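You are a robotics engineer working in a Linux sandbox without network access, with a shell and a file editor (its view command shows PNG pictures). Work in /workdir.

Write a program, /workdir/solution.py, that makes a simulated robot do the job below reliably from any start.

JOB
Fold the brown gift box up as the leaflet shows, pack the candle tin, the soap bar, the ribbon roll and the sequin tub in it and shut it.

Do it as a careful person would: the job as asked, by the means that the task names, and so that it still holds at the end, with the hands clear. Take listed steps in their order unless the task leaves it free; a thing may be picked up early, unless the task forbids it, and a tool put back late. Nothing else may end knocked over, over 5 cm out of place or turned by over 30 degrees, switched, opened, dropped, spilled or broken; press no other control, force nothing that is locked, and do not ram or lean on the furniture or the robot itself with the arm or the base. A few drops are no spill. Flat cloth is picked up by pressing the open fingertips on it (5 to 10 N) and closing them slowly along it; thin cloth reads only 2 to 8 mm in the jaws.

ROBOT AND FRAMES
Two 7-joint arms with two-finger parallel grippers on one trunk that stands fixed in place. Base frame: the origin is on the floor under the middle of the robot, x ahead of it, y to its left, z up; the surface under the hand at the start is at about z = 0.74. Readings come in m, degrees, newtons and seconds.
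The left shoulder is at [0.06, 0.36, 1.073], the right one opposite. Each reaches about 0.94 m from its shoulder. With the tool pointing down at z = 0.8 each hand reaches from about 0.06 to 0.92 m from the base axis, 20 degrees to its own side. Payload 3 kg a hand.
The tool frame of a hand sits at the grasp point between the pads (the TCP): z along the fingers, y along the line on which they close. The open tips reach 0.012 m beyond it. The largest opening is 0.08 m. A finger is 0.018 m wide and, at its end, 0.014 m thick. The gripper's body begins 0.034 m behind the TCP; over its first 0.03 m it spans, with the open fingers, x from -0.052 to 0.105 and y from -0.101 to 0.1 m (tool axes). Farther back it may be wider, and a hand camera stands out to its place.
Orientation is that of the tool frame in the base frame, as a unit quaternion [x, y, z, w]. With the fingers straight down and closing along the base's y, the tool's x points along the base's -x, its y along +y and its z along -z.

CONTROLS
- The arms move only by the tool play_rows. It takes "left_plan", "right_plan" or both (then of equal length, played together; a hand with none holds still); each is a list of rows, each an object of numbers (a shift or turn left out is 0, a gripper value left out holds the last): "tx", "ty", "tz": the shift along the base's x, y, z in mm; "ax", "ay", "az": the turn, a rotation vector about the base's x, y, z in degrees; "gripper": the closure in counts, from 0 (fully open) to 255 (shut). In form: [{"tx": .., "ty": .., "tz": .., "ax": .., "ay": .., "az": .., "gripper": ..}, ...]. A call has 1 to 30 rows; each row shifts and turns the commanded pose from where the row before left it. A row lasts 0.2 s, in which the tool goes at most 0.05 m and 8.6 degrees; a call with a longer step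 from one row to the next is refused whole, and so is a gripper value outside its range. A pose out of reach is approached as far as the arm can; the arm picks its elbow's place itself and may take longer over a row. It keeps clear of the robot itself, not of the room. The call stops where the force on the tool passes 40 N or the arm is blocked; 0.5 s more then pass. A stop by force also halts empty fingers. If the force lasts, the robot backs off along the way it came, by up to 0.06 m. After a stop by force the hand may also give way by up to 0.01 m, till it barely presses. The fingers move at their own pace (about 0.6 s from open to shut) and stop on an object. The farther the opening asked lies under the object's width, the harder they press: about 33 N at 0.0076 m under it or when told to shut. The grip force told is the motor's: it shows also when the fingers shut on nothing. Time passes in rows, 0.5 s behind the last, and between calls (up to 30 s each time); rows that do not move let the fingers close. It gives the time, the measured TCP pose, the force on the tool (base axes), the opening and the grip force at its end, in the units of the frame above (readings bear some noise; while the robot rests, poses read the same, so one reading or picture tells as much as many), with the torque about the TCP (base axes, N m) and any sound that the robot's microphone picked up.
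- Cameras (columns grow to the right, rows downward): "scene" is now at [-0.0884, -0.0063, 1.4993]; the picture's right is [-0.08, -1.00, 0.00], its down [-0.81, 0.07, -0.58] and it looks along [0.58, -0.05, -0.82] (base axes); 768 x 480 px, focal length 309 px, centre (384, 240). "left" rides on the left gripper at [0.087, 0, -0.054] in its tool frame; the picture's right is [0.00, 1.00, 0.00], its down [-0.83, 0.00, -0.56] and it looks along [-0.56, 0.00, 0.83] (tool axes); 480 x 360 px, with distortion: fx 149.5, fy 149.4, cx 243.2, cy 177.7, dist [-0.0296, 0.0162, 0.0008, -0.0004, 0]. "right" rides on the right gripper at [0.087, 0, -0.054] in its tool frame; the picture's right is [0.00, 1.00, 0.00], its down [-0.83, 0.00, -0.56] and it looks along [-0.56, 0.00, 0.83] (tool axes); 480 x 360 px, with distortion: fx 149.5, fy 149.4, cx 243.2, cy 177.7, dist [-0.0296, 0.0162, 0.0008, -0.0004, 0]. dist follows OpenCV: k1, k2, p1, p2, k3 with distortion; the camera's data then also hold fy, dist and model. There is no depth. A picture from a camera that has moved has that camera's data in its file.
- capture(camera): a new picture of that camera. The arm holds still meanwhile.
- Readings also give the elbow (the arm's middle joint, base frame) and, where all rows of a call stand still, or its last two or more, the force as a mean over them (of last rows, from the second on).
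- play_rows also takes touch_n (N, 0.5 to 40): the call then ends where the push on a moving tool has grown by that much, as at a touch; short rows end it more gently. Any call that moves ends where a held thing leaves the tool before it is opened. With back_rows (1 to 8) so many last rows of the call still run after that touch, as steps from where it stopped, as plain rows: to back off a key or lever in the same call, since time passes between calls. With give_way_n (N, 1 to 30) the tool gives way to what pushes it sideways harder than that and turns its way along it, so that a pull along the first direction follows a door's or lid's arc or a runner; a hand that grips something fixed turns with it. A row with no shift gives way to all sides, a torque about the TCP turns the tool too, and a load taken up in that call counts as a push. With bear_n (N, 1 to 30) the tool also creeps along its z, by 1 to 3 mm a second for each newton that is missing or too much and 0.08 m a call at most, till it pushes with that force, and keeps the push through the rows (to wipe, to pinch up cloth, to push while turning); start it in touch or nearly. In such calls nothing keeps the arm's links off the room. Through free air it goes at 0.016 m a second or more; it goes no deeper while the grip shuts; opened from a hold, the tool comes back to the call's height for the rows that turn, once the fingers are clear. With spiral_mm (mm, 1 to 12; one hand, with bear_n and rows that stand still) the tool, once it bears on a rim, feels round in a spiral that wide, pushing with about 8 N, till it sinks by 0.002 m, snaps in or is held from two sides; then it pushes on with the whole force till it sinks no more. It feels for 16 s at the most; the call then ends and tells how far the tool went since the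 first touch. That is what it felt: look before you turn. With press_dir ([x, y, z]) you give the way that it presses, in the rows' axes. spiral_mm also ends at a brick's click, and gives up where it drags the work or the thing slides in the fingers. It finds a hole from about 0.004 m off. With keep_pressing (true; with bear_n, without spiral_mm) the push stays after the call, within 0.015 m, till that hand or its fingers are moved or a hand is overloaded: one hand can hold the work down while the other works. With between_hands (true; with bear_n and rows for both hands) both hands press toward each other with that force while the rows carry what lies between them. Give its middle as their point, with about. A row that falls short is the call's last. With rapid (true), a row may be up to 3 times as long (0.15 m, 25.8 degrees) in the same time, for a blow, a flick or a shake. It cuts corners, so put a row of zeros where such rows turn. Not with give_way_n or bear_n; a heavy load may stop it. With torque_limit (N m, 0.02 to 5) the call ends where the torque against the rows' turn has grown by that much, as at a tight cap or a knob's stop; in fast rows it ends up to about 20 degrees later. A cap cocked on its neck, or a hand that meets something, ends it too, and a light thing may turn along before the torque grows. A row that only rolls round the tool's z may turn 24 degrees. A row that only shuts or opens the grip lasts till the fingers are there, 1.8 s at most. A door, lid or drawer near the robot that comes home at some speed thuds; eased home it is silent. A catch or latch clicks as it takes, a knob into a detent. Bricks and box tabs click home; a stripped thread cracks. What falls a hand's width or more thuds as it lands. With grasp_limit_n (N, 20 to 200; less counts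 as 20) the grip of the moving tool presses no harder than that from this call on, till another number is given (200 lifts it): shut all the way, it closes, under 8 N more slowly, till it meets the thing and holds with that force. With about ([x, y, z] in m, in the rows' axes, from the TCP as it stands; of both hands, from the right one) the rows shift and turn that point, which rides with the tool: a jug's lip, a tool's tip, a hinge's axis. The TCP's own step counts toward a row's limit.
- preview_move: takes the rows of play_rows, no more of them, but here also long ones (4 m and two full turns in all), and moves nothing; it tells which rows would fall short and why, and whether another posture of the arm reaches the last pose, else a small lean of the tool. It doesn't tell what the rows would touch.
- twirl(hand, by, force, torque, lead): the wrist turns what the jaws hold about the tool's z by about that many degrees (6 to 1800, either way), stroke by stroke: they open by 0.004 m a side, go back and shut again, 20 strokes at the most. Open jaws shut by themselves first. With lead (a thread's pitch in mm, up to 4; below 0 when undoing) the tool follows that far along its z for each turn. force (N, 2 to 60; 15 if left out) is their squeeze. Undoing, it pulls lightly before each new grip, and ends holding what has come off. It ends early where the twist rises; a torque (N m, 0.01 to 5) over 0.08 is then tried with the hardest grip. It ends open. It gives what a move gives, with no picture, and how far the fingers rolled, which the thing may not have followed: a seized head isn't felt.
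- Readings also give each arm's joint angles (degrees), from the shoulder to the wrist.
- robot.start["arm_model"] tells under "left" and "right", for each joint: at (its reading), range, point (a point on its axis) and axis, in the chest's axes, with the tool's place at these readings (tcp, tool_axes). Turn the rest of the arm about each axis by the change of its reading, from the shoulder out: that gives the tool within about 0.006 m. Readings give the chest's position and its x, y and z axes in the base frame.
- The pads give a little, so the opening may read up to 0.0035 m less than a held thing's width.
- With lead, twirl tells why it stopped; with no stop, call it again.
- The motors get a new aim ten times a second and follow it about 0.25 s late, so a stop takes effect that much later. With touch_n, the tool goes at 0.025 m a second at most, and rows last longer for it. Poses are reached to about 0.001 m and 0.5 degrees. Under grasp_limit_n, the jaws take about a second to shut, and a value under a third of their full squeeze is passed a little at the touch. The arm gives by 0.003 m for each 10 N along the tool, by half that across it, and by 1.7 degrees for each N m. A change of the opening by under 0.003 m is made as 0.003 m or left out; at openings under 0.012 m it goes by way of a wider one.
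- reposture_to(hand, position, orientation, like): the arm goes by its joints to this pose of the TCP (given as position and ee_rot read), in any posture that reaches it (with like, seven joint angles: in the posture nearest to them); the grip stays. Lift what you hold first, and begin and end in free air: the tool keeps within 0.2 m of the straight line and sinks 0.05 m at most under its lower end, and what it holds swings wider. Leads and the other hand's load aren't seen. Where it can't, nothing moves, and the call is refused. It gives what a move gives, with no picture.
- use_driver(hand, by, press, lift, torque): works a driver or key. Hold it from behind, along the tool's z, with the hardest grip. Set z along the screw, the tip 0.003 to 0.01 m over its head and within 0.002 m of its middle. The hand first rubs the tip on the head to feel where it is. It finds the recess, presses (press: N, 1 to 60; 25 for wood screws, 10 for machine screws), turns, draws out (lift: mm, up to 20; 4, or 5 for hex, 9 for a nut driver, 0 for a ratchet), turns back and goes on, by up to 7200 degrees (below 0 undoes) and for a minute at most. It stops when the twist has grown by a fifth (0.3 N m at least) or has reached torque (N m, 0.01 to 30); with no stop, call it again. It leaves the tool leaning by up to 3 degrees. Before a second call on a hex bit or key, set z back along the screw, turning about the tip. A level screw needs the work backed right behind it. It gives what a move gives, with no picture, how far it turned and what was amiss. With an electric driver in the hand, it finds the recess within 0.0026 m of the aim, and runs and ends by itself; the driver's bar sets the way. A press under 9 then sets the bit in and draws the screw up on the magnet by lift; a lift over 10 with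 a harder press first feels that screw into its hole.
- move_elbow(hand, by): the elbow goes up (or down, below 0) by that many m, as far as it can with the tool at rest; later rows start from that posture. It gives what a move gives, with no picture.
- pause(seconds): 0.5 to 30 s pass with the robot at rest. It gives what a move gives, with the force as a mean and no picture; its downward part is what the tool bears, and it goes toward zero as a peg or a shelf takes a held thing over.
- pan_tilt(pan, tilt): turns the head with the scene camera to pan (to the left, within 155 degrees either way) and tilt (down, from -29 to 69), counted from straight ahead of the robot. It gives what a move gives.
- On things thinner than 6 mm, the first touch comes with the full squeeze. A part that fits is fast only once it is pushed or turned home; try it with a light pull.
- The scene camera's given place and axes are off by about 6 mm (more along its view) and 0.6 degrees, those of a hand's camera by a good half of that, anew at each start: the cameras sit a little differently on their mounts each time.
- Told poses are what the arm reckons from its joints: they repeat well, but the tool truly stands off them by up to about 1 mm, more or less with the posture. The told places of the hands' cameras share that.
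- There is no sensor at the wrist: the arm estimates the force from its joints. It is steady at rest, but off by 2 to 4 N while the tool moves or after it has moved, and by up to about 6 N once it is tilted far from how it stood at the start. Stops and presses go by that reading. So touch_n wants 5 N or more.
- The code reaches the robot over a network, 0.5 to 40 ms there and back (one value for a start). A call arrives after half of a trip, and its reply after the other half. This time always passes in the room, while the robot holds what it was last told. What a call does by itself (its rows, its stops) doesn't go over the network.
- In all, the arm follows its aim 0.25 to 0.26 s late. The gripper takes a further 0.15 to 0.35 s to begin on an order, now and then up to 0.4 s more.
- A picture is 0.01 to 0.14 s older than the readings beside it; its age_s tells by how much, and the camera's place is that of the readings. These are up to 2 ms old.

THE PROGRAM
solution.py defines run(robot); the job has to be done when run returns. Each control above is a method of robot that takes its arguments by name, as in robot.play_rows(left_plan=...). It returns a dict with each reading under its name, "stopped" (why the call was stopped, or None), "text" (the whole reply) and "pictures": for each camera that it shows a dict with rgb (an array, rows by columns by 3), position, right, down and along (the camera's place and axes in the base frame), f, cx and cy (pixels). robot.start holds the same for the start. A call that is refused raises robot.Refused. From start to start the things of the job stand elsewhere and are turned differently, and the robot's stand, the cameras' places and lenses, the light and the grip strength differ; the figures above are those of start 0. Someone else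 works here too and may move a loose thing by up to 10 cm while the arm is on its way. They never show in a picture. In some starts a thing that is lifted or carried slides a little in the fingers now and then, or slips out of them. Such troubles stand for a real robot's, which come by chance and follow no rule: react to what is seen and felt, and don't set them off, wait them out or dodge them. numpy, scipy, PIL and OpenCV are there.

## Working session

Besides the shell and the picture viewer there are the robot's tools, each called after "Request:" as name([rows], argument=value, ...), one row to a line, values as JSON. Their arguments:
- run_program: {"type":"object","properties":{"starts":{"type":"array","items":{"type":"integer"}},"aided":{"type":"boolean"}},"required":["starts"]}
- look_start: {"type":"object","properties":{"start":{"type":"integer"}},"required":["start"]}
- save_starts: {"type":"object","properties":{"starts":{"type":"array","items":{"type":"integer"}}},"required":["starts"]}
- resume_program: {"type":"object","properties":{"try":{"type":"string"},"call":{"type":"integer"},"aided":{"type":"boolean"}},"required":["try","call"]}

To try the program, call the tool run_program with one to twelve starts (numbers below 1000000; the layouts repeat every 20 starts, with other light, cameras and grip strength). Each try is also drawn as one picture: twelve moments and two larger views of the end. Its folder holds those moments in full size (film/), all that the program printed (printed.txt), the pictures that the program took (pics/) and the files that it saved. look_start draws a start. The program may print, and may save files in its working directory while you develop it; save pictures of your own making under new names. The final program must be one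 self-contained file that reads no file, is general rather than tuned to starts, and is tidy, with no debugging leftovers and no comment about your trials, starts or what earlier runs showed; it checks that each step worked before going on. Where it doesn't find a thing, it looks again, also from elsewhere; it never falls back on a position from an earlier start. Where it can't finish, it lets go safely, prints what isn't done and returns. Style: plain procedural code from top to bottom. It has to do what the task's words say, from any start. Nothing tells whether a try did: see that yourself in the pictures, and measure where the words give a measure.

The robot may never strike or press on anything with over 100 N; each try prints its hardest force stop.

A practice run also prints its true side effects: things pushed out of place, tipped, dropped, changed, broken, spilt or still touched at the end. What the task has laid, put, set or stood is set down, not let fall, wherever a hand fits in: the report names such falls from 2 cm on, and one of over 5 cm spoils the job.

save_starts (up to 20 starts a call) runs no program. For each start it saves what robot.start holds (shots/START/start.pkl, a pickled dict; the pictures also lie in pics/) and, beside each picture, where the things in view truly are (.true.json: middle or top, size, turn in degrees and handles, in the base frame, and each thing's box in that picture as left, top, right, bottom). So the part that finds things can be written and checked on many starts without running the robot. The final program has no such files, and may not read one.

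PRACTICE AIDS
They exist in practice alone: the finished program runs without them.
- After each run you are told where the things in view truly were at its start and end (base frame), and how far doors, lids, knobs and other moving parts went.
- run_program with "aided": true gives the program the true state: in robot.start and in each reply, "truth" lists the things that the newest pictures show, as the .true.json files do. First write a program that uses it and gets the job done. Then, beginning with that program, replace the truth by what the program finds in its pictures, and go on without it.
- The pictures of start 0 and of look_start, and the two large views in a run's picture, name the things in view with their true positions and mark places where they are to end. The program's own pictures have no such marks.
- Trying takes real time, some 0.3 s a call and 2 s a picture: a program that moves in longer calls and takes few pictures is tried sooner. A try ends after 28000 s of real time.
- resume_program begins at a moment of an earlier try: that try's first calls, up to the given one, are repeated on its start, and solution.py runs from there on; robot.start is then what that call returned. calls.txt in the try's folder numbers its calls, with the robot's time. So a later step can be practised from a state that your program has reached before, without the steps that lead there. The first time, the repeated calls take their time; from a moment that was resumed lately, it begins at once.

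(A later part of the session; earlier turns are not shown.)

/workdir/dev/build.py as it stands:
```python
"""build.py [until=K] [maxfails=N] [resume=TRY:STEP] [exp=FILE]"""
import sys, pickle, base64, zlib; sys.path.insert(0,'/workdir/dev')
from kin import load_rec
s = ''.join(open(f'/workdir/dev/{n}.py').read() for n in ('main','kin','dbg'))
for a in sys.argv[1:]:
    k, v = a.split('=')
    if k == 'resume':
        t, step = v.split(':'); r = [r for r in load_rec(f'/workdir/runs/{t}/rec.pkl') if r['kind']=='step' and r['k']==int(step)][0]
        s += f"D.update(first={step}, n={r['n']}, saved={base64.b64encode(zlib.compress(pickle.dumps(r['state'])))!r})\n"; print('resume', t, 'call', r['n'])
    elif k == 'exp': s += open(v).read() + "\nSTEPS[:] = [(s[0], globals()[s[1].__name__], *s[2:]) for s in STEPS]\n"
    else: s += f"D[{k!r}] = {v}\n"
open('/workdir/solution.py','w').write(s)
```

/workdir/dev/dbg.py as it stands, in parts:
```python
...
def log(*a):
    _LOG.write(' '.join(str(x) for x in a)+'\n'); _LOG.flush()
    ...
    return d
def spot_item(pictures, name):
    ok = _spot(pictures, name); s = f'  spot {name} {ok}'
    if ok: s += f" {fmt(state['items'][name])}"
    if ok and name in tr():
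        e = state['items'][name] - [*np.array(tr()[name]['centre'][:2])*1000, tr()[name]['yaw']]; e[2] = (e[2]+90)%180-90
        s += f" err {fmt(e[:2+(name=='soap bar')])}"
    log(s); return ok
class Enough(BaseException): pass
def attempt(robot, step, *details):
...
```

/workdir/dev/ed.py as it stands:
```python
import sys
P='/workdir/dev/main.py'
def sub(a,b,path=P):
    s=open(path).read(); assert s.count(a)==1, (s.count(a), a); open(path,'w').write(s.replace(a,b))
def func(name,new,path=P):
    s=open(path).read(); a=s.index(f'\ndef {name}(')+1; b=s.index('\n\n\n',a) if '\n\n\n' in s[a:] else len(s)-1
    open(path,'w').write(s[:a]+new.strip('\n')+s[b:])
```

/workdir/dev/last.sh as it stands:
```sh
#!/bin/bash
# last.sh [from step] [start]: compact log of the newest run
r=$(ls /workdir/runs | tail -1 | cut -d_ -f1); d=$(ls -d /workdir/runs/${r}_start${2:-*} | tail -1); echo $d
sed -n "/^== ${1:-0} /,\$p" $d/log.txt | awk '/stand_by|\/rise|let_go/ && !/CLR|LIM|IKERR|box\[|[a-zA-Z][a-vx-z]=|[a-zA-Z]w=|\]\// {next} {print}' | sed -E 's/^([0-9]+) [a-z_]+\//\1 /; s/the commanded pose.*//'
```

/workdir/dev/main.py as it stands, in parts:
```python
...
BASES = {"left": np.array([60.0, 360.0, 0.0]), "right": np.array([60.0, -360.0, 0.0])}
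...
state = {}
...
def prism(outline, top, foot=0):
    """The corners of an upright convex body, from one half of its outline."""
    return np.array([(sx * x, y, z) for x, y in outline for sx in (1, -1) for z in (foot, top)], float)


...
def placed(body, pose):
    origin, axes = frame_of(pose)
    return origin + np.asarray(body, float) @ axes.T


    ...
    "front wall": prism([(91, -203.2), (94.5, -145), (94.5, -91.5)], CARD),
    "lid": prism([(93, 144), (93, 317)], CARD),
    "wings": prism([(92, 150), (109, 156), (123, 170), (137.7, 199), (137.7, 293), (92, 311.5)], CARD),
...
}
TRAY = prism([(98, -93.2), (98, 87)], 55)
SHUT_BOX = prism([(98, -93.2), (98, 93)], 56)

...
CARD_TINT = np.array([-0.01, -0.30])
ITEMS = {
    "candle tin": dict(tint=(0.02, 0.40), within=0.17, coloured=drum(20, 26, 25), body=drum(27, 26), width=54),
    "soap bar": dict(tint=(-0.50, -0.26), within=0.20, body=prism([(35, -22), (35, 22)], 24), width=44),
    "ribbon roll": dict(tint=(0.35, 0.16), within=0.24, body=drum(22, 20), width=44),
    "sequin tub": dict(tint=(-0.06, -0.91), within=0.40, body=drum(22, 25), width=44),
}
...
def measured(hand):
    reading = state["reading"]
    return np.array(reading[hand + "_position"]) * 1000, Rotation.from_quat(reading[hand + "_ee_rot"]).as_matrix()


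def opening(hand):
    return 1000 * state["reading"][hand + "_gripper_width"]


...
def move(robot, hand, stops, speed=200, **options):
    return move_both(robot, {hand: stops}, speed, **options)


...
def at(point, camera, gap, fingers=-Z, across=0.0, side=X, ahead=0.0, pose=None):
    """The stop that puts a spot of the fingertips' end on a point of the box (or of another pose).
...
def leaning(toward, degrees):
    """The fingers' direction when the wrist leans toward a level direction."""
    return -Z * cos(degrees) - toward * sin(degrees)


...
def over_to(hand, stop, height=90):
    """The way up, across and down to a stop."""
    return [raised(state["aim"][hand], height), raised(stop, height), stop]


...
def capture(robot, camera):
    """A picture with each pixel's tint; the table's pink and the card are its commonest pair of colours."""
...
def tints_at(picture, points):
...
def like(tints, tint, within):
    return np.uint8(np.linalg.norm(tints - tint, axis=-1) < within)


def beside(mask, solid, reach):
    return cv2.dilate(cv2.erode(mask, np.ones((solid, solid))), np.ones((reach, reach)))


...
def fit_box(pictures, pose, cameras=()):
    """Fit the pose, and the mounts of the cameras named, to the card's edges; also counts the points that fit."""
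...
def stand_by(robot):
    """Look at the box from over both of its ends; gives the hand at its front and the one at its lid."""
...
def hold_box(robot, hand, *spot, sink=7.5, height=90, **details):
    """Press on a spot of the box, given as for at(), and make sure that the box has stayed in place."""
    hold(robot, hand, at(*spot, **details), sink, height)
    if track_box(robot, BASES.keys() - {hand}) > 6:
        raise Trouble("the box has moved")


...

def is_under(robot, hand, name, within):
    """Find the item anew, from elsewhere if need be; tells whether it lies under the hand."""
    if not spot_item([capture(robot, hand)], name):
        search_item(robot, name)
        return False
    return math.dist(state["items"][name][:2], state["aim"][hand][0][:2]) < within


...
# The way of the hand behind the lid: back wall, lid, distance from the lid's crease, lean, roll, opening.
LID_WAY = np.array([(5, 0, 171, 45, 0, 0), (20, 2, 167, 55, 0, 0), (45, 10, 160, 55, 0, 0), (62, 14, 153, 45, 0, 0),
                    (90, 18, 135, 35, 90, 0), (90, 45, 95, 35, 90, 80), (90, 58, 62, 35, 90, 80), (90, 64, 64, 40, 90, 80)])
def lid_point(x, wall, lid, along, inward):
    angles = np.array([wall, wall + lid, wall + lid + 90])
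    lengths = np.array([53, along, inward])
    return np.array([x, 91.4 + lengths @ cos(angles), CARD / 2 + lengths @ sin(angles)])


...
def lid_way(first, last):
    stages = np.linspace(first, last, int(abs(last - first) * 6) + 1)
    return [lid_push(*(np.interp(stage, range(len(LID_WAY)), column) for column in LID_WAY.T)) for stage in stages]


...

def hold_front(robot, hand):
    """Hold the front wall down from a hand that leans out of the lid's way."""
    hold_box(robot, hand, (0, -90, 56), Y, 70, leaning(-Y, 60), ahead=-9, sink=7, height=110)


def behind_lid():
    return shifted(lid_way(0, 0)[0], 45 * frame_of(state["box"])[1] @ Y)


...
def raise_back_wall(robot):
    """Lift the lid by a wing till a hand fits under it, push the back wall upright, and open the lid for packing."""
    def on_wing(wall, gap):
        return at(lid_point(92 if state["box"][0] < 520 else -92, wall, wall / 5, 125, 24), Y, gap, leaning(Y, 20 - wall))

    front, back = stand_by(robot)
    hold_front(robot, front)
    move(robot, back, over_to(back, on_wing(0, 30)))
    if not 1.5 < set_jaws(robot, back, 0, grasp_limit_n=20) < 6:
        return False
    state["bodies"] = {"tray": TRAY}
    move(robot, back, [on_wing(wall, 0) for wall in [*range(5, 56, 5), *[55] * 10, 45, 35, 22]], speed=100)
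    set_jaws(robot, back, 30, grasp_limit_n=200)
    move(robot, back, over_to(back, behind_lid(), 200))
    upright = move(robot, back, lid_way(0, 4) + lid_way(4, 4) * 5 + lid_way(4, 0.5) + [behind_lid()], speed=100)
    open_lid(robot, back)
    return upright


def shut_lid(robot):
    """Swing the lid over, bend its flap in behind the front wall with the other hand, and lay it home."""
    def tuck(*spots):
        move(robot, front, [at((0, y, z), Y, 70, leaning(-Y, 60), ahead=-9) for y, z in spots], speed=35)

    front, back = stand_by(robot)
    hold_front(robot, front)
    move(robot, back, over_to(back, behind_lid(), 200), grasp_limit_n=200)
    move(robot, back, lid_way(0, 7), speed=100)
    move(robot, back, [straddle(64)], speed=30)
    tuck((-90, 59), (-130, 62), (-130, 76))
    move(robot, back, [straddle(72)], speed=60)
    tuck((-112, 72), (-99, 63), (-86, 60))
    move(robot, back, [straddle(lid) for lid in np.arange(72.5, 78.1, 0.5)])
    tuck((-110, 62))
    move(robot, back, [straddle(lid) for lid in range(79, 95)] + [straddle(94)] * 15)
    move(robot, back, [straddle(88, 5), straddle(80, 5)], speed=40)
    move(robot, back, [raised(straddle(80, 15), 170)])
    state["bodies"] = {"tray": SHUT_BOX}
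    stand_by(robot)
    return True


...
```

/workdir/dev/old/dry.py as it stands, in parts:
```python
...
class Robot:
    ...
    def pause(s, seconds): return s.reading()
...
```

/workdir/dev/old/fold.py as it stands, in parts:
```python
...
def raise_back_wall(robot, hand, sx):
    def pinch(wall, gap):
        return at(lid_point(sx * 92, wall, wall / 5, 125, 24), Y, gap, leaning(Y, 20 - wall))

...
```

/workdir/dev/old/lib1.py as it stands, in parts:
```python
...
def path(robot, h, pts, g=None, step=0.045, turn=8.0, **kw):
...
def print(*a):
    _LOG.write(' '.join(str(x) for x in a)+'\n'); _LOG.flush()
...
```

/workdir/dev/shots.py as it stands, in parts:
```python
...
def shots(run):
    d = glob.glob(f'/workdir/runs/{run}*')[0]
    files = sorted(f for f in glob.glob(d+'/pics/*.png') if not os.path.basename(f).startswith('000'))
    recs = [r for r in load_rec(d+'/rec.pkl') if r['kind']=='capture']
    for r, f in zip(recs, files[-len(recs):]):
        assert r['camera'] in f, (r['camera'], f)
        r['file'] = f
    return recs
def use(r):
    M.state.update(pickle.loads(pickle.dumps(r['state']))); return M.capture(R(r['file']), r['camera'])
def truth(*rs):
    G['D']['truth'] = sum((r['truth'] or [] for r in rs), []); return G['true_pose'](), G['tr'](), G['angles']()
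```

Request:
resume_program(try="063_start8", call=334, aided=true)

```text
start 8: the program ran to its end; ended at 627 s after 26 calls; force stops 0; side effects: fair box flap is still touched; picture: runs/064_start8/film.png
truly, at the start (base frame, m): brown gift box middle [0.542, -0.087, 0.741], turned -1.0 degrees; candle tin middle [0.615, -0.406, 0.753], turned -20.0 degrees; brown gift box inside top [0.542, -0.085, 0.743], turned -1.0 degrees; soap bar middle [0.544, -0.508, 0.752], turned -123.0 degrees; ribbon roll middle [0.587, 0.372, 0.75], turned 12.0 degrees; sequin tub middle [0.688, 0.34, 0.752], turned -95.0 degrees; brown gift box lid flap middle [0.548, 0.253, 0.741], turned to 0.0 degrees (shut 90.0, open 0.0); brown gift box lid middle [0.546, 0.144, 0.741], turned to 0.0 degrees (shut 90.0, open 0.0); brown gift box inner wall middle [0.54, -0.264, 0.741], turned to -0.0 degrees (shut 90.0, open 0.0); brown gift box left lid wing middle [0.433, 0.15, 0.741], turned to 0.0 degrees (shut 90.0, open 0.0); brown gift box wall top middle [0.54, -0.235, 0.741], turned to -0.0 degrees (shut 90.0, open 0.0); brown gift box front wall middle [0.541, -0.205, 0.741], turned to -0.0 degrees (shut 90.0, open 0.0); brown gift box right lid wing middle [0.659, 0.146, 0.741], turned to 0.0 degrees (shut 90.0, open 0.0); brown gift box back wall middle [0.544, 0.031, 0.741], turned to -0.0 degrees (shut 90.0, open 0.0); brown gift box left front ear middle [0.418, -0.202, 0.741], turned to -0.0 degrees (shut 90.0, open 0.0); brown gift box right front ear middle [0.664, -0.206, 0.741], turned to -0.0 degrees (shut 90.0, open 0.0)
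truly, at the end (base frame, m): brown gift box middle [0.502, -0.044, 0.742], turned 1.0 degrees; candle tin middle [0.615, -0.406, 0.753], turned -20.0 degrees; brown gift box inside top [0.502, -0.043, 0.743], turned 1.0 degrees; soap bar middle [0.544, -0.508, 0.752], turned -123.0 degrees; sequin tub middle [0.693, 0.484, 0.752], turned -95.0 degrees; brown gift box lid flap middle [0.495, 0.251, 0.85], turned to 79.3 degrees (shut 90.0, open 0.0); brown gift box wall top middle [0.504, -0.133, 0.794], turned to 94.9 degrees (shut 90.0, open 0.0); brown gift box inner wall middle [0.504, -0.129, 0.768], turned to 84.3 degrees (shut 90.0, open 0.0); brown gift box front wall middle [0.504, -0.136, 0.768], turned to 89.5 degrees (shut 90.0, open 0.0); brown gift box lid middle [0.497, 0.176, 0.795], turned to 0.7 degrees (shut 90.0, open 0.0); brown gift box left front ear middle [0.437, -0.134, 0.768], turned to 89.6 degrees (shut 90.0, open 0.0); brown gift box right lid wing middle [0.589, 0.174, 0.815], turned to 89.9 degrees (shut 90.0, open 0.0); brown gift box left lid wing middle [0.404, 0.169, 0.815], turned to 86.8 degrees (shut 90.0, open 0.0); brown gift box left side middle [0.405, -0.047, 0.768], turned to 90.0 degrees (shut 90.0, open 0.0); brown gift box right side middle [0.598, -0.042, 0.768], turned to 90.4 degrees (shut 90.0, open 0.0); brown gift box left back ear middle [0.433, 0.043, 0.768], turned to 89.5 degrees (shut 90.0, open 0.0)
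truly, parts that move: brown gift box lid flap turns from 90 (shut) to 0 (open) degrees: 0 at the start, 0 to 135.6 on the way, 79.3 at the end; brown gift box lid turns from 90 (shut) to 0 (open) degrees: 0 at the start, -1.2 to 3.3 on the way, 0.7 at the end; brown gift box inner wall turns from 90 (shut) to 0 (open) degrees: -0 at the start, -0 to 90.2 on the way, 84.3 at the end; brown gift box left lid wing turns from 90 (shut) to 0 (open) degrees: 0 at the start, 0 to 86.8 on the way, 86.8 at the end; brown gift box wall top turns from 90 (shut) to 0 (open) degrees: -0 at the start, -0 to 94.9 on the way, 94.9 at the end; brown gift box front wall turns from 90 (shut) to 0 (open) degrees: -0 at the start, -0 to 89.5 on the way, 89.5 at the end; brown gift box right lid wing turns from 90 (shut) to 0 (open) degrees: 0 at the start, 0 to 90.3 on the way, 89.9 at the end; brown gift box back wall turns from 90 (shut) to 0 (open) degrees: -0 at the start, -0 to 31.1 on the way, 22 at the end
```

```bash
cd /workdir && dev/last.sh 14 | cut -c1-200; ls runs/064_start8/pics | grep png
```

```text
/workdir/runs/064_start8
== 14 raise_back_wall
318 raise_back_wall t=616 (hold F[1.3 2.2 19.7]) Lbe=90 Ls=90 Lw=87 Rbe=90 Rs=90 Rw=90 bw=16 flap=79 in=84 top=95 box[-1.8 -3.9 -0.3]
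319 raise_back_wall t=617 l [0.3 323.8 21.3] F[-0.0 2.5 0.7] w=0.0
321 raise_back_wall t=617 l [0.8 323.1 32.2] F[-0.9 0.5 -0.2] w=0.0
323 raise_back_wall t=618 l [-0.1 321.2 41.7] F[-1.1 0.3 -0.7] w=0.0
325 raise_back_wall t=619 l [0.6 319.5 51.9] F[-1.2 1.7 0.1] w=0.0
327 raise_back_wall t=620 l [0.5 316.2 60.8] F[-1.6 2.1 -0.8] w=0.0 bw=18
329 raise_back_wall t=620 l [0.4 313.6 70.8] F[-1.8 1.8 1.7] w=0.0 bw=20
331 raise_back_wall t=621 l [0.1 309.9 80.0] F[-0.4 1.3 1.2] w=0.0 bw=22
333 raise_back_wall t=622 l [0.2 301.5 97.3] F[-1.3 0.7 -0.6] w=0.0 bw=26
335 raise_back_wall t=623 l [0.0 291.6 114.7] F[-0.5 0.2 2.7] w=0.0 bw=30 lid=2
== FAILED
340 rise t=627 r [-2.6 -97.6 123.7] F[0.5 0.6 -2.9] w=79.7 bw=22 lid=1 box[-0.2 -16.6 -0.0]
== end {'flap': 79.3, 'top': 94.9, 'in': 84.3, 'lid': 0.7, 'Lfe': 89.6, 'Rw': 89.9, 'Lw': 86.8, 'Ls': 90.0, 'Rs': 90.4, 'Lbe': 89.5, 'Rbe': 89.8, 'bw': 22.0, 'fw': 89.5}
392_scene.png
394_scene.png
396_scene.png
398_scene.png
400_scene.png
402_scene.png
404_scene.png
406_scene.png
408_scene.png
413_left.png
414_right.png
415_scene.png
```

```bash
cd /workdir && cat dev/shots.py
```

```text
"""Load the captures of a run together with the program's state at the time."""
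import sys, os, json, glob, pickle, numpy as np
sys.path.insert(0,'/workdir/dev')
from PIL import Image
from kin import load_rec
import main as M
src = open('/workdir/dev/dbg.py').read()
G = dict(np=np, D={}); exec(src[src.index('SHORT ='):src.index('D = dict')]+src[src.index('def tr():'):src.index('def watch')], G)
np.set_printoptions(suppress=True, precision=1, linewidth=200)
class R:
    def __init__(s, f): s.f = f
    def capture(s, camera):
        p = json.load(open(s.f[:-4]+'.json')); p['rgb'] = np.array(Image.open(s.f).convert('RGB')); return {'pictures': {camera: p}}
def shots(run):
    d = glob.glob(f'/workdir/runs/{run}*')[0]
    files = sorted(f for f in glob.glob(d+'/pics/*.png') if not os.path.basename(f).startswith('000'))
    recs = [r for r in load_rec(d+'/rec.pkl') if r['kind']=='capture']
    for r, f in zip(recs, files[-len(recs):]):
        assert r['camera'] in f, (r['camera'], f)
        r['file'] = f
    return recs
def use(r):
    M.state.update(pickle.loads(pickle.dumps(r['state']))); return M.capture(R(r['file']), r['camera'])
def truth(*rs):
    G['D']['truth'] = sum((r['truth'] or [] for r in rs), []); return G['true_pose'](), G['tr'](), G['angles']()
```

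```bash
cd /workdir && dev/py - <<'E'
from shots import *
rs = [r for run in ('062','063') for r in shots(run)]
groups=[]; i=0
while i<len(rs):
    if 'stand_by' in rs[i]['where'] or 'track' in rs[i]['where']:
        if i+1<len(rs) and rs[i+1]['n']==rs[i]['n']+1: groups.append(rs[i:i+2]); i+=2; continue
        groups.append(rs[i:i+1])
    i+=1
groups=[g for g in groups if 'tray' in g[0]['state']['bodies']]
for tray in ([(98,-93.2),(98,87)],[(98,-92),(98,87)],[(97,-91.5),(97,87)]):
    out=[]
    for g in groups:
        pics=[use(r) for r in g]; M.state['bodies']['tray']=M.prism(tray,55); tp=truth(*g)[0]
        p,c=M.fit_box(pics,tp); out.append([len(g),*(p-tp),c])
    print(tray); print(np.array(out).T)
E
```

```text
[(98, -93.2), (98, 87)]
[[   2.     1.     2.     1.     2.     1.     2.     1.     2.     1.     2.     1.     2.     2.     2.     2. ]
 [  -0.9   -0.8   -1.    -1.3   -0.7   -0.4   -0.8   -0.6   -0.7   -0.6   -0.8   -0.5   -0.8   -0.8   -0.9   -0.6]
 [   1.1    0.6    1.     1.4    1.     0.9    0.8    0.3    0.8    0.6    1.2    1.8    1.1    1.     1.1    1.2]
 [  -0.     0.    -0.    -0.1    0.     0.    -0.     0.    -0.     0.    -0.    -0.2   -0.2   -0.2   -0.2   -0.3]
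 [1283.   748.  1431.   576.  1402.   681.  1083.   536.  1095.   542.   963.   609.   714.   733.   773.   693. ]]
[(98, -92), (98, 87)]
[[   2.     1.     2.     1.     2.     1.     2.     1.     2.     1.     2.     1.     2.     2.     2.     2. ]
 [  -0.9   -0.7   -0.9   -1.3   -0.5   -0.4   -0.7   -0.6   -0.6   -0.6   -0.8   -0.5   -0.7   -0.8   -0.8   -0.5]
 [   0.4    0.3    0.5    0.3    0.3    0.9    0.     0.2    0.     0.6    0.3    1.8   -0.1   -0.2   -0.1    0. ]
 [  -0.     0.     0.    -0.1    0.     0.    -0.     0.    -0.     0.    -0.1   -0.2   -0.3   -0.2   -0.2   -0.4]
 [1261.   729.  1412.   573.  1359.   688.  1063.   541.  1097.   542.   898.   566.   714.   728.   767.   698. ]]
[(97, -91.5), (97, 87)]
[[   2.     1.     2.     1.     2.     1.     2.     1.     2.     1.     2.     1.     2.     2.     2.     2. ]
 [  -0.     0.1    0.    -0.4    0.3    0.4    0.1    0.2    0.2    0.2    0.1    0.4    0.2    0.1    0.1    0.4]
 [   0.     0.1    0.3   -0.2    0.     0.9   -0.3    0.2   -0.3    0.8   -0.2    2.    -0.6   -0.7   -0.6   -0.5]
 [   0.2    0.2    0.2    0.1    0.2    0.2    0.1    0.2    0.1    0.2    0.1   -0.1   -0.2   -0.2   -0.2   -0.4]
 [1250.   726.  1384.   574.  1309.   701.  1022.   549.  1068.   550.   857.   549.   706.   713.   760.   694. ]]
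```

```bash
cd /workdir && dev/py - <<'E'
from ed import *
sub("TRAY = prism([(98, -93.2), (98, 87)], 55)\nSHUT_BOX = prism([(98, -93.2), (98, 93)], 56)","TRAY = prism([(97.3, -92), (97.3, 87)], 55)")
sub("(93, 144), (93, 317)]","(93, 144), (93, 318.6)]")
sub("(5, 0, 171, 45, 0, 0), (20, 2, 167, 55, 0, 0), (45, 10, 160, 55, 0, 0), (62, 14, 153, 45, 0, 0)","(5, 0, 162, 45, 0, 0), (20, 2, 159, 55, 0, 0), (45, 10, 156, 55, 0, 0), (62, 14, 152, 45, 0, 0)")
sub("ahead=-9, sink=7, height=110","ahead=-9, sink=5, height=110")
sub("45 * frame_of","55 * frame_of")
sub('''def spot_item(pictures, name):''','''def card_share(picture, points):
    """The share of these points of the box in whose direction the picture shows card."""
    return like(tints_at(picture, placed([points], state["box"])), CARD_TINT, 0.16).mean()


def spot_item(pictures, name):''')
sub('''    upright = move(robot, back, lid_way(0, 4) + lid_way(4, 4) * 5 + lid_way(4, 0.5) + [behind_lid()], speed=100)
''','''    move(robot, back, lid_way(0, 0) * 3 + lid_way(0, 4) + lid_way(4, 4) * 5, speed=100)
    upright = card_share(capture(robot, front), [lid_point(x, 90, 18, 45, 0) for x in range(-80, 81, 10)]) > 0.8
    move(robot, back, lid_way(4, 0.5) + [behind_lid()], speed=100)
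''')
sub("    move(robot, back, lid_way(0, 7), speed=100)","    move(robot, back, lid_way(0, 0) * 3 + lid_way(0, 7), speed=100)")
sub('''    state["bodies"] = {"tray": SHUT_BOX}
    stand_by(robot)
    return True
''','''    return lid_is_shut(robot)
''')
sub('''def shut_lid(robot):''','''def lid_is_shut(robot):
    """From both ends, card hides the items, and none stands up over the front wall."""
    front, back = (capture(robot, hand) for hand in stand_by(robot))
    covered = card_share(front, [(*slot, 25) for slot in state["slots"]])
    ajar = card_share(back, [(x, -80, 66) for x in range(-60, 61, 10)])
    return covered > 0.7 and ajar < 0.3


def shut_lid(robot):''')
sub("class Enough","""_share = card_share
def card_share(picture, points):
    s = _share(picture, points); log(f'  card share {s:.2f}'); return s
class Enough""",'/workdir/dev/dbg.py')
E
python3 dev/build.py resume=063_start8:14 maxfails=3
```

```text
resume 063_start8 call 317
```

Request:
resume_program(try="063_start8", call=317, aided=true)

```text
start 8: the program ran to its end; ended at 825 s after 171 calls; force stops 0; side effects: none; picture: runs/065_start8/film.png
truly, at the start (base frame, m): brown gift box middle [0.542, -0.087, 0.741], turned -1.0 degrees; candle tin middle [0.615, -0.406, 0.753], turned -20.0 degrees; brown gift box inside top [0.542, -0.085, 0.743], turned -1.0 degrees; soap bar middle [0.544, -0.508, 0.752], turned -123.0 degrees; ribbon roll middle [0.587, 0.372, 0.75], turned 12.0 degrees; sequin tub middle [0.688, 0.34, 0.752], turned -95.0 degrees; brown gift box lid flap middle [0.548, 0.253, 0.741], turned to 0.0 degrees (shut 90.0, open 0.0); brown gift box lid middle [0.546, 0.144, 0.741], turned to 0.0 degrees (shut 90.0, open 0.0); brown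 gift box inner wall middle [0.54, -0.264, 0.741], turned to -0.0 degrees (shut 90.0, open 0.0); brown gift box left lid wing middle [0.433, 0.15, 0.741], turned to 0.0 degrees (shut 90.0, open 0.0); brown gift box wall top middle [0.54, -0.235, 0.741], turned to -0.0 degrees (shut 90.0, open 0.0); brown gift box front wall middle [0.541, -0.205, 0.741], turned to -0.0 degrees (shut 90.0, open 0.0); brown gift box right lid wing middle [0.659, 0.146, 0.741], turned to 0.0 degrees (shut 90.0, open 0.0); brown gift box back wall middle [0.544, 0.031, 0.741], turned to -0.0 degrees (shut 90.0, open 0.0); brown gift box left front ear middle [0.418, -0.202, 0.741], turned to -0.0 degrees (shut 90.0, open 0.0); brown gift box right front ear middle [0.664, -0.206, 0.741], turned to -0.0 degrees (shut 90.0, open 0.0)
truly, at the end (base frame, m): brown gift box middle [0.501, -0.086, 0.741], turned 1.0 degrees; candle tin middle [0.535, -0.116, 0.756], turned -19.0 degrees; brown gift box inside top [0.501, -0.084, 0.743], turned 1.0 degrees; soap bar middle [0.464, -0.115, 0.755], turned -89.0 degrees; ribbon roll middle [0.535, -0.047, 0.753], turned 16.0 degrees; sequin tub middle [0.463, -0.047, 0.755], turned -94.0 degrees; brown gift box left back ear middle [0.432, 0.001, 0.768], turned to 89.5 degrees (shut 90.0, open 0.0); brown gift box left side middle [0.405, -0.088, 0.768], turned to 90.0 degrees (shut 90.0, open 0.0); brown gift box wall top middle [0.503, -0.174, 0.795], turned to 89.4 degrees (shut 90.0, open 0.0); brown gift box right back ear middle [0.567, 0.004, 0.768], turned to 89.7 degrees (shut 90.0, open 0.0); brown gift box back wall middle [0.499, 0.032, 0.745], turned to 8.1 degrees (shut 90.0, open 0.0); brown gift box inner wall middle [0.503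, -0.171, 0.768], turned to 89.8 degrees (shut 90.0, open 0.0); brown gift box front wall middle [0.503, -0.178, 0.768], turned to 89.5 degrees (shut 90.0, open 0.0); brown gift box right side middle [0.598, -0.084, 0.768], turned to 90.4 degrees (shut 90.0, open 0.0); brown gift box left lid wing middle [0.404, 0.144, 0.777], turned to 86.8 degrees (shut 90.0, open 0.0); brown gift box lid middle [0.497, 0.144, 0.756], turned to -3.1 degrees (shut 90.0, open 0.0)
truly, parts that move: brown gift box lid flap turns from 90 (shut) to 0 (open) degrees: 0 at the start, 0 to 135.6 on the way, 79.2 at the end; brown gift box lid turns from 90 (shut) to 0 (open) degrees: 0 at the start, -3.1 to 9.5 on the way, -3.1 at the end; brown gift box inner wall turns from 90 (shut) to 0 (open) degrees: -0 at the start, -0 to 90.2 on the way, 89.8 at the end; brown gift box left lid wing turns from 90 (shut) to 0 (open) degrees: 0 at the start, 0 to 86.8 on the way, 86.8 at the end; brown gift box wall top turns from 90 (shut) to 0 (open) degrees: -0 at the start, -0 to 89.8 on the way, 89.4 at the end; brown gift box front wall turns from 90 (shut) to 0 (open) degrees: -0 at the start, -0 to 89.5 on the way, 89.5 at the end; brown gift box right lid wing turns from 90 (shut) to 0 (open) degrees: 0 at the start, 0 to 90.1 on the way, 89.8 at the end; brown gift box back wall turns from 90 (shut) to 0 (open) degrees: -0 at the start, -0 to 77.6 on the way, 8.1 at the end
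```

```bash
cd /workdir && dev/last.sh 14 | cut -c1-200 | grep -v -E " grip t| set_down|set_jaws|as much as"
```

```text
/workdir/runs/065_start8
== 14 raise_back_wall
318 rise t=576 l [65.7 315.9 120.5] F[-1.0 1.0 1.8] w=39.4 r [-3.0 137.4 118.9] F[-0.1 -1.1 -0.1] w=79.7 Lbe=90 Ls=90 Lw=87 Rbe=90 Rs=90 Rw=89 flap=79 in=90 top=89 box[-1.8 -2.9 -0.4] CLR 2 8.10 8.25
  track moved 3.7 pose [501.7 -27.9 1.3] err [-0.7 1.4 -0.0] Lw=87 flap=79
326 hold t=593 r [0.7 -95.6 78.4] F[1.1 0.1 -3.6] w=69.8 fw=90
327 hold t=594 r [-0.1 -95.9 69.9] F[0.8 -0.6 13.6] w=69.8
  track moved 0.5 pose [502.1 -27.8 1.4] err [-0.3 1.7 -0.1] Lw=87 flap=79
329 raise_back_wall t=596 l [91.6 273.4 36.6] F[0.0 0.9 1.3] w=29.8
331 raise_back_wall t=605 l [91.2 240.8 110.6] F[-0.7 -1.6 -0.3] w=2.9 bw=22 lid=5
333 raise_back_wall t=613 l [-1.5 368.8 128.1] F[-2.9 -0.4 2.7] w=0.0
334 raise_back_wall t=614 l [-1.5 368.2 21.0] F[-1.7 0.3 1.8] w=0.0
335 raise_back_wall t=620 l [-4.1 133.5 204.3] F[-2.7 2.1 1.8] w=0.0 (hold F[0.6 0.5 -1.3]) lid=7 box[-2.4 -53.0 1.9] tilt=11
336 raise_back_wall t=624 l [-0.7 66.6 190.3] F[-1.2 1.5 2.5] w=0.0 bw=78 lid=10 box[-8.9 -59.1 4.5] tilt=2
  card share 1.00
338 raise_back_wall t=630 l [-1.5 309.3 49.4] F[-1.4 1.6 1.6] w=0.0 bw=26 lid=-1 box[-0.7 -59.5 -0.5]
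339 raise_back_wall t=632 l [-1.2 368.3 21.1] F[-0.6 -1.4 1.6] w=0.0
340 open_lid t=637 l [-2.1 111.4 103.0] F[0.7 0.9 0.7] w=0.0
341 open_lid t=644 l [-1.8 185.5 33.6] F[-2.1 2.3 -0.3] w=0.0 bw=8 lid=-3
342 open_lid t=645 l [-2.2 169.5 65.0] F[-0.3 1.4 -0.2] w=0.0
== 15 pack candle tin
  track moved 59.5 pose [501.2 -86.0 0.7] err [-0.2 -0.1 -0.4] Lw=87 bw=8 flap=79 lid=-3
  spot candle tin True [614.1 -404.3 181.2] err [-0.9 1.7]
  spot candle tin True [614.2 -405.1 40.8] err [-0.8 0.9]
357 carry t=670 r [33.4 -31.7 91.9] F[-0.1 -1.7 -0.4] w=53.4 cand[33.4 -30.4 84.0]/0
  spot candle tin True [535.0 -113.9 134.5] err [-0.0 2.1]
== 16 pack soap bar
  track moved 1.0 pose [501.1 -85.5 0.9] err [-0.3 0.4 -0.1] Lw=87 bw=8 flap=79 lid=-3
  spot soap bar True [543.1 -507.8 56.8] err [-0.9 0.2 -0.2]
  spot soap bar True [543.3 -507.5 56.8] err [-0.7 0.5 -0.2]
378 carry t=691 r [34.8 -421.8 91.2] F[1.2 -1.4 -2.2] w=31.4 soap[35.0 -416.2 12.0]/0
  !! ['stopped in row 4 (right hand): the held thing left the tool; 
== FAILED
== 16 pack soap bar
  track moved 0.4 pose [501.0 -85.4 0.8] err [-0.4 0.5 -0.2] Lw=87 bw=8 flap=79 lid=-3
  spot soap bar True [542.7 -501.3 53.8] err [-1.3 -0.3 -0.2]
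  spot soap bar True [542.3 -501.6 53.8] err [-1.7 -0.6 -0.2]
400 carry t=719 r [-37.4 -30.9 91.5] F[1.1 -1.6 0.5] w=43.8 soap[-37.4 -29.1 83.0]/0
  spot soap bar True [463.2 -112.6 91.0] err [-0.8 2.4 -0.0]
== 17 pack ribbon roll
  track moved 0.6 pose [501.1 -85.2 1.0] err [-0.3 0.7 -0.1] Lw=87 bw=8 flap=79 lid=-3
  spot ribbon roll True [584.9 485.4 90.3] err [-0.1 0.4]
  spot ribbon roll True [584.7 484.5 91.6] err [-0.3 -0.5]
421 carry t=744 l [34.5 37.7 124.2] F[-1.7 1.2 -2.4] w=40.6 ribb[34.5 37.6 110.0]/1
  spot ribbon roll True [534.6 -49.5 73.4] err [-0.4 -2.5]
== 18 pack sequin tub
428 rise t=752 l [34.4 38.1 119.4] F[0.3 0.5 0.0] w=79.7 r [-0.4 -170.1 142.1] F[-1.1 0.2 -0.4] w=79.7 Rfe=90
  track moved 0.4 pose [501.3 -84.9 1.0] err [-0.1 1.0 -0.1] Lw=87 bw=8 flap=79 lid=-3
  spot sequin tub True [692.8 483.6 90.1] err [-0.2 -0.4]
  spot sequin tub True [693.2 483.1 105.4] err [0.2 -0.9]
442 carry t=771 l [-37.7 38.0 124.8] F[-1.5 2.9 -0.4] w=42.9 sequ[-37.6 38.5 116.0]/0
  spot sequin tub False
449 look_down t=782 l [3.6 385.4 286.8] F[-1.0 0.5 -1.9] w=79.7 r [-8.5 -215.7 287.1] F[-1.2 -0.7 0.7] w=79.7 Lfe=90
  spot sequin tub True [462.6 -40.9 77.5] err [-0.4 6.1]
== FAILED
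== 18 pack sequin tub
  track moved 0.7 pose [501.1 -85.1 0.8] err [-0.3 0.8 -0.2] Lw=87 bw=8 flap=79 lid=-3
  spot sequin tub True [464.4 -50.2 127.4] err [1.4 -3.2]
  spot sequin tub False
468 look_down t=805 l [1.2 385.1 287.3] F[-1.0 0.6 0.2] w=79.7 r [-6.9 -215.3 287.4] F[-0.2 -0.4 -0.4] w=79.7
  spot sequin tub True [462.9 -41.0 93.5] err [-0.1 6.0]
  spot sequin tub True [464.1 -49.8 103.2] err [1.1 -2.8]
  spot sequin tub False
475 look_down t=817 l [2.1 384.2 286.6] F[-0.7 1.2 -1.1] w=79.7 r [-7.1 -215.2 287.5] F[-0.6 -2.9 -0.1] w=79.7
  spot sequin tub True [465.1 -55.8 126.4] err [2.1 -8.8]
  spot sequin tub True [466.1 -46.1 180.4] err [3.1 0.9]
== FAILED
== end {'Lbe': 89.5, 'Ls': 90.0, 'top': 89.4, 'Rbe': 89.7, 'bw': 8.1, 'in': 89.8, 'fw': 89.5, 'Rs': 90.4, 'Lw': 86.8, 'lid': -3.1}
```

```bash
cd /workdir && cat > /tmp/e.py <<'E'
def raise_back_wall(robot):
    hand = 'left'; state['reading'] = robot.pause(seconds=0.5)
    state['aim'] = {h: (*measured(h), opening(h)) for h in BASES}; state['box'] = np.array([502.1,-27.8,1.4])
    W = lid_way(0, 4)
    for i in range(0, len(W), 3):
        robot.capture(camera='scene')
        move(robot, hand, W[i:i+3], speed=100); 
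    raise Enough
E
python3 dev/build.py resume=065_start8:14 until=14 exp=/tmp/e.py
```

```text
resume 065_start8 call 317
```

Request:
resume_program(try="065_start8", call=334, aided=true)

```text
start 8: the program ran to its end; ended at 627 s after 22 calls; force stops 0; side effects: none; picture: runs/066_start8/film.png
truly, at the start (base frame, m): brown gift box middle [0.542, -0.087, 0.741], turned -1.0 degrees; candle tin middle [0.615, -0.406, 0.753], turned -20.0 degrees; brown gift box inside top [0.542, -0.085, 0.743], turned -1.0 degrees; soap bar middle [0.544, -0.508, 0.752], turned -123.0 degrees; ribbon roll middle [0.587, 0.372, 0.75], turned 12.0 degrees; sequin tub middle [0.688, 0.34, 0.752], turned -95.0 degrees; brown gift box lid flap middle [0.548, 0.253, 0.741], turned to 0.0 degrees (shut 90.0, open 0.0); brown gift box lid middle [0.546, 0.144, 0.741], turned to 0.0 degrees (shut 90.0, open 0.0); brown gift box inner wall middle [0.54, -0.264, 0.741], turned to -0.0 degrees (shut 90.0, open 0.0); brown gift box left lid wing middle [0.433, 0.15, 0.741], turned to 0.0 degrees (shut 90.0, open 0.0); brown gift box wall top middle [0.54, -0.235, 0.741], turned to -0.0 degrees (shut 90.0, open 0.0); brown gift box front wall middle [0.541, -0.205, 0.741], turned to -0.0 degrees (shut 90.0, open 0.0); brown gift box right lid wing middle [0.659, 0.146, 0.741], turned to 0.0 degrees (shut 90.0, open 0.0); brown gift box back wall middle [0.544, 0.031, 0.741], turned to -0.0 degrees (shut 90.0, open 0.0); brown gift box left front ear middle [0.418, -0.202, 0.741], turned to -0.0 degrees (shut 90.0, open 0.0); brown gift box right front ear middle [0.664, -0.206, 0.741], turned to -0.0 degrees (shut 90.0, open 0.0)
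truly, at the end (base frame, m): brown gift box middle [0.504, -0.086, 0.741], turned 1.0 degrees; candle tin middle [0.615, -0.406, 0.753], turned -20.0 degrees; brown gift box inside top [0.504, -0.084, 0.743], turned 1.0 degrees; soap bar middle [0.544, -0.508, 0.752], turned -123.0 degrees; ribbon roll middle [0.585, 0.485, 0.75], turned 13.0 degrees; sequin tub middle [0.693, 0.484, 0.752], turned -95.0 degrees; brown gift box wall top middle [0.506, -0.174, 0.795], turned to 89.8 degrees (shut 90.0, open 0.0); brown gift box inner wall middle [0.506, -0.17, 0.768], turned to 89.4 degrees (shut 90.0, open 0.0); brown gift box left front ear middle [0.439, -0.176, 0.768], turned to 89.6 degrees (shut 90.0, open 0.0); brown gift box left side middle [0.408, -0.088, 0.768], turned to 90.0 degrees (shut 90.0, open 0.0); brown gift box right side middle [0.6, -0.083, 0.768], turned to 90.4 degrees (shut 90.0, open 0.0); brown gift box left back ear middle [0.435, 0.001, 0.768], turned to 89.5 degrees (shut 90.0, open 0.0); brown gift box right back ear middle [0.569, 0.004, 0.768], turned to 89.7 degrees (shut 90.0, open 0.0); brown gift box back wall middle [0.501, 0.032, 0.747], turned to 13.0 degrees (shut 90.0, open 0.0); brown gift box lid middle [0.498, 0.143, 0.768], turned to -3.0 degrees (shut 90.0, open 0.0); brown gift box right lid wing middle [0.591, 0.145, 0.789], turned to 89.8 degrees (shut 90.0, open 0.0)
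truly, parts that move: brown gift box lid flap turns from 90 (shut) to 0 (open) degrees: 0 at the start, 0 to 79.2 on the way, 79 at the end; brown gift box lid turns from 90 (shut) to 0 (open) degrees: 0 at the start, -3 to 5.4 on the way, -3 at the end; brown gift box inner wall turns from 90 (shut) to 0 (open) degrees: -0 at the start, -0 to 90.2 on the way, 89.4 at the end; brown gift box left lid wing turns from 90 (shut) to 0 (open) degrees: 0 at the start, 0 to 86.8 on the way, 86.8 at the end; brown gift box wall top turns from 90 (shut) to 0 (open) degrees: -0 at the start, -0 to 89.8 on the way, 89.8 at the end; brown gift box front wall turns from 90 (shut) to 0 (open) degrees: -0 at the start, -0 to -0 on the way, -0 at the end; brown gift box right lid wing turns from 90 (shut) to 0 (open) degrees: 0 at the start, 0 to 90.1 on the way, 89.8 at the end; brown gift box back wall turns from 90 (shut) to 0 (open) degrees: -0 at the start, -0 to 43.1 on the way, 13 at the end
```

```bash
cd /workdir && dev/last.sh 14 | cut -c1-200; python3 - <<'E'
from PIL import Image
import glob
fs=sorted(glob.glob('/workdir/runs/066_start8/pics/*scene.png'))[2:8]
W=Image.new('RGB',(1200,600))
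for i,f in enumerate(fs): W.paste(Image.open(f).crop((220,130,460,310)).resize((400,300),Image.LANCZOS),(400*(i%3),300*(i//3)))
W.save('/tmp/c.png')
E
```

```text
/workdir/runs/066_start8
== 14 raise_back_wall
318 raise_back_wall t=615 (hold F[-0.4 -0.1 14.4]) Lbe=90 Ls=90 Lw=87 Rbe=90 Rs=90 Rw=90 flap=79 in=90 top=89 box[-2.1 -3.5 0.1]
320 raise_back_wall t=616 l [0.3 312.3 40.3] F[-0.6 0.4 -0.6] w=0.0
322 raise_back_wall t=618 l [0.2 304.8 68.3] F[-1.1 2.6 0.1] w=0.0
324 raise_back_wall t=619 l [0.4 285.8 111.7] F[-1.3 0.8 1.3] w=0.0 lid=2
326 raise_back_wall t=620 l [0.0 250.4 156.0] F[-2.4 2.1 1.5] w=0.0 bw=43 lid=5
328 raise_back_wall t=621 l [0.8 214.4 181.9] F[-1.4 1.6 0.8] w=0.0 (hold F[1.1 -0.0 -1.0]) bw=13 lid=-2 box[1.9 -58.0 -0.2] tilt=2
330 raise_back_wall t=622 l [1.1 180.4 198.6] F[-2.7 1.6 0.5] w=0.0
332 raise_back_wall t=624 l [-1.7 134.3 205.0] F[-0.3 1.1 1.7] w=0.0
334 raise_back_wall t=626 l [-0.3 84.0 195.9] F[-1.1 0.5 0.5] w=0.0
336 raise_back_wall t=627 l [1.1 68.0 190.0] F[-1.0 2.7 -0.2] w=0.0
== end {'top': 89.8, 'in': 89.4, 'Lfe': 89.6, 'Ls': 90.0, 'Rs': 90.4, 'Lbe': 89.5, 'Rbe': 89.7, 'bw': 13.0, 'lid': -3.0, 'Rw': 89.8}
```

View /tmp/c.png

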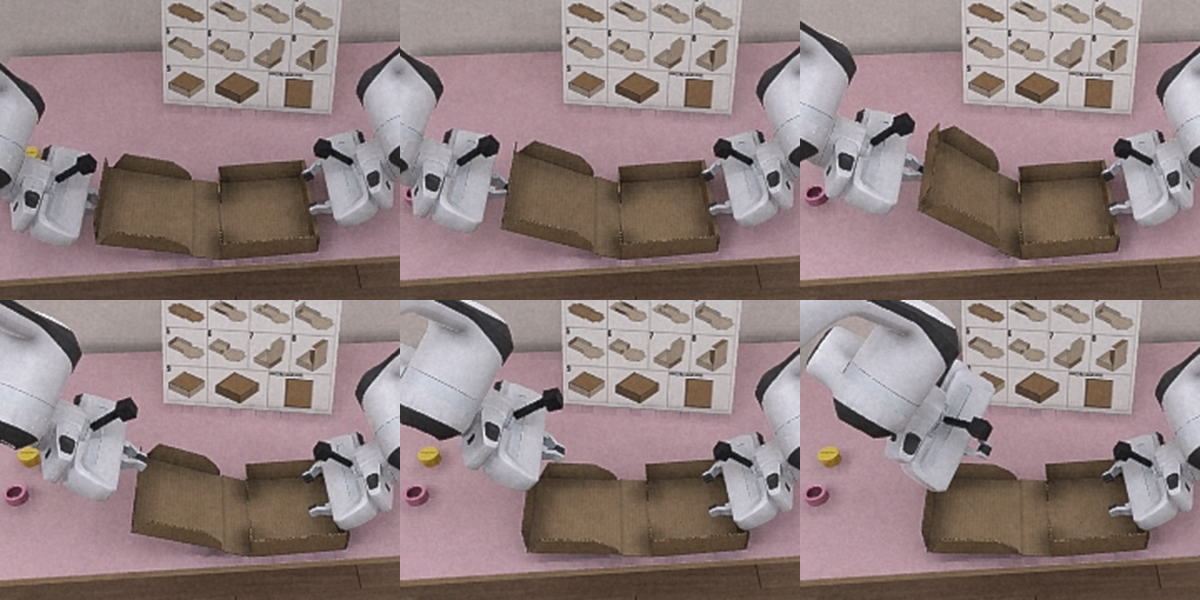

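```bash
cd /workdir && dev/py - <<'E'
from ed import *
func("hold_front",'''def hold_wall(robot, hand, x, y, gap):
    """Hold a wall down from a hand that leans out of the lid's way."""
    hold_box(robot, hand, (x, y, 55), Y, gap, leaning(-Y, 60), ahead=-9, sink=5, height=110)''')
sub('''        return at(lid_point(92 if state["box"][0] < 520 else -92, wall''','''        return at(lid_point(sx * 92, wall''')
sub('''    hold_front(robot, front)
    move(robot, back, over_to(back, on_wing''','''    sx = 1 if state["box"][0] < 520 else -1
    hold_wall(robot, front, sx * 96.5, -52, 0)
    move(robot, back, over_to(back, on_wing''')
sub("    hold_front(robot, front)\n","    hold_wall(robot, front, 0, -91.5, 70)\n")
from shots import *
import cv2
rs=[r for r in shots('065') if 442<r['n']<470 and 'is_under' in r['where']]
ims=[]
for r in rs[:3]:
    p=use(r); it=M.ITEMS['sequin tub']; m=M.like(p['tint'],it['tint'],it['within'])
    b=np.uint8(np.clip(np.nan_to_num(-p['tint'][...,1],nan=0)*200,0,255))
    im=p['rgb'].copy(); im2=np.dstack([b,b,b]); im2[m>0,0]=255
    ims.append(np.vstack([im,im2]))
Image.fromarray(np.hstack(ims)).save('/tmp/c.png')
E
```

```text
(no output)
```

View /tmp/c.png

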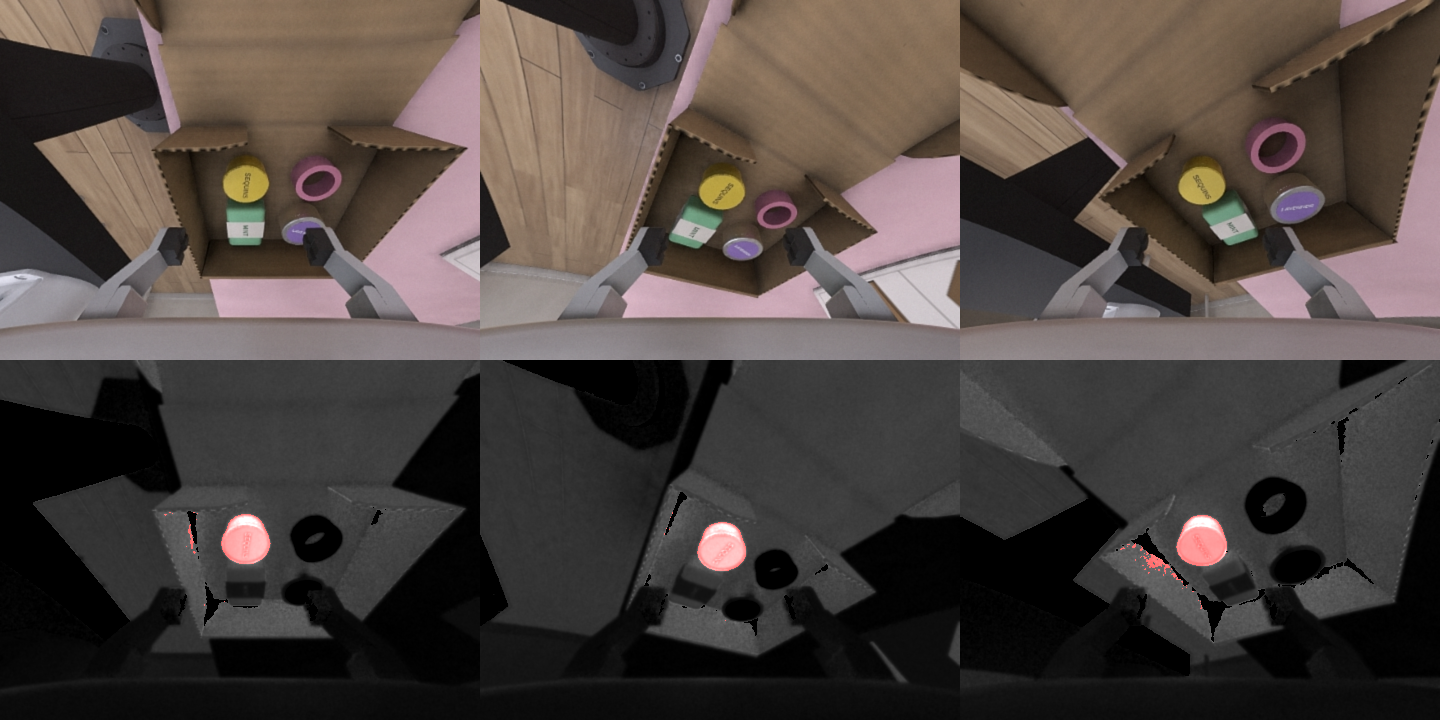

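```bash
cd /workdir && dev/py - <<'E'
from shots import *
import cv2
for d in sorted(glob.glob('/workdir/runs/04[12]_*'))+['/workdir/runs/065_start8']:
    try: rs=shots(os.path.basename(d))
    except Exception as e: print(d,e); continue
    out=[]
    for r in rs:
        p=use(r); m=M.beside(M.like(p['tint'],(-0.06,-1.1),0.55),7,5)
        if m.sum()>250: t=p['tint'][m>0]; out.append(np.percentile(t,[3,50,97],axis=0).T.ravel())
    if out: print(os.path.basename(d), len(out), np.round(100*np.median(out,axis=0)))
E
```

```text
/workdir/runs/041_start0 'kind'
/workdir/runs/041_start10 'kind'
/workdir/runs/041_start14 'kind'
/workdir/runs/041_start15 'kind'
/workdir/runs/041_start2 'kind'
/workdir/runs/041_start7 'kind'
042_start8 2 [  -6.   -5.   10. -106.  -95.  -84.]
065_start8 19 [  -8.   -6.    8. -125.  -88.  -72.]
```

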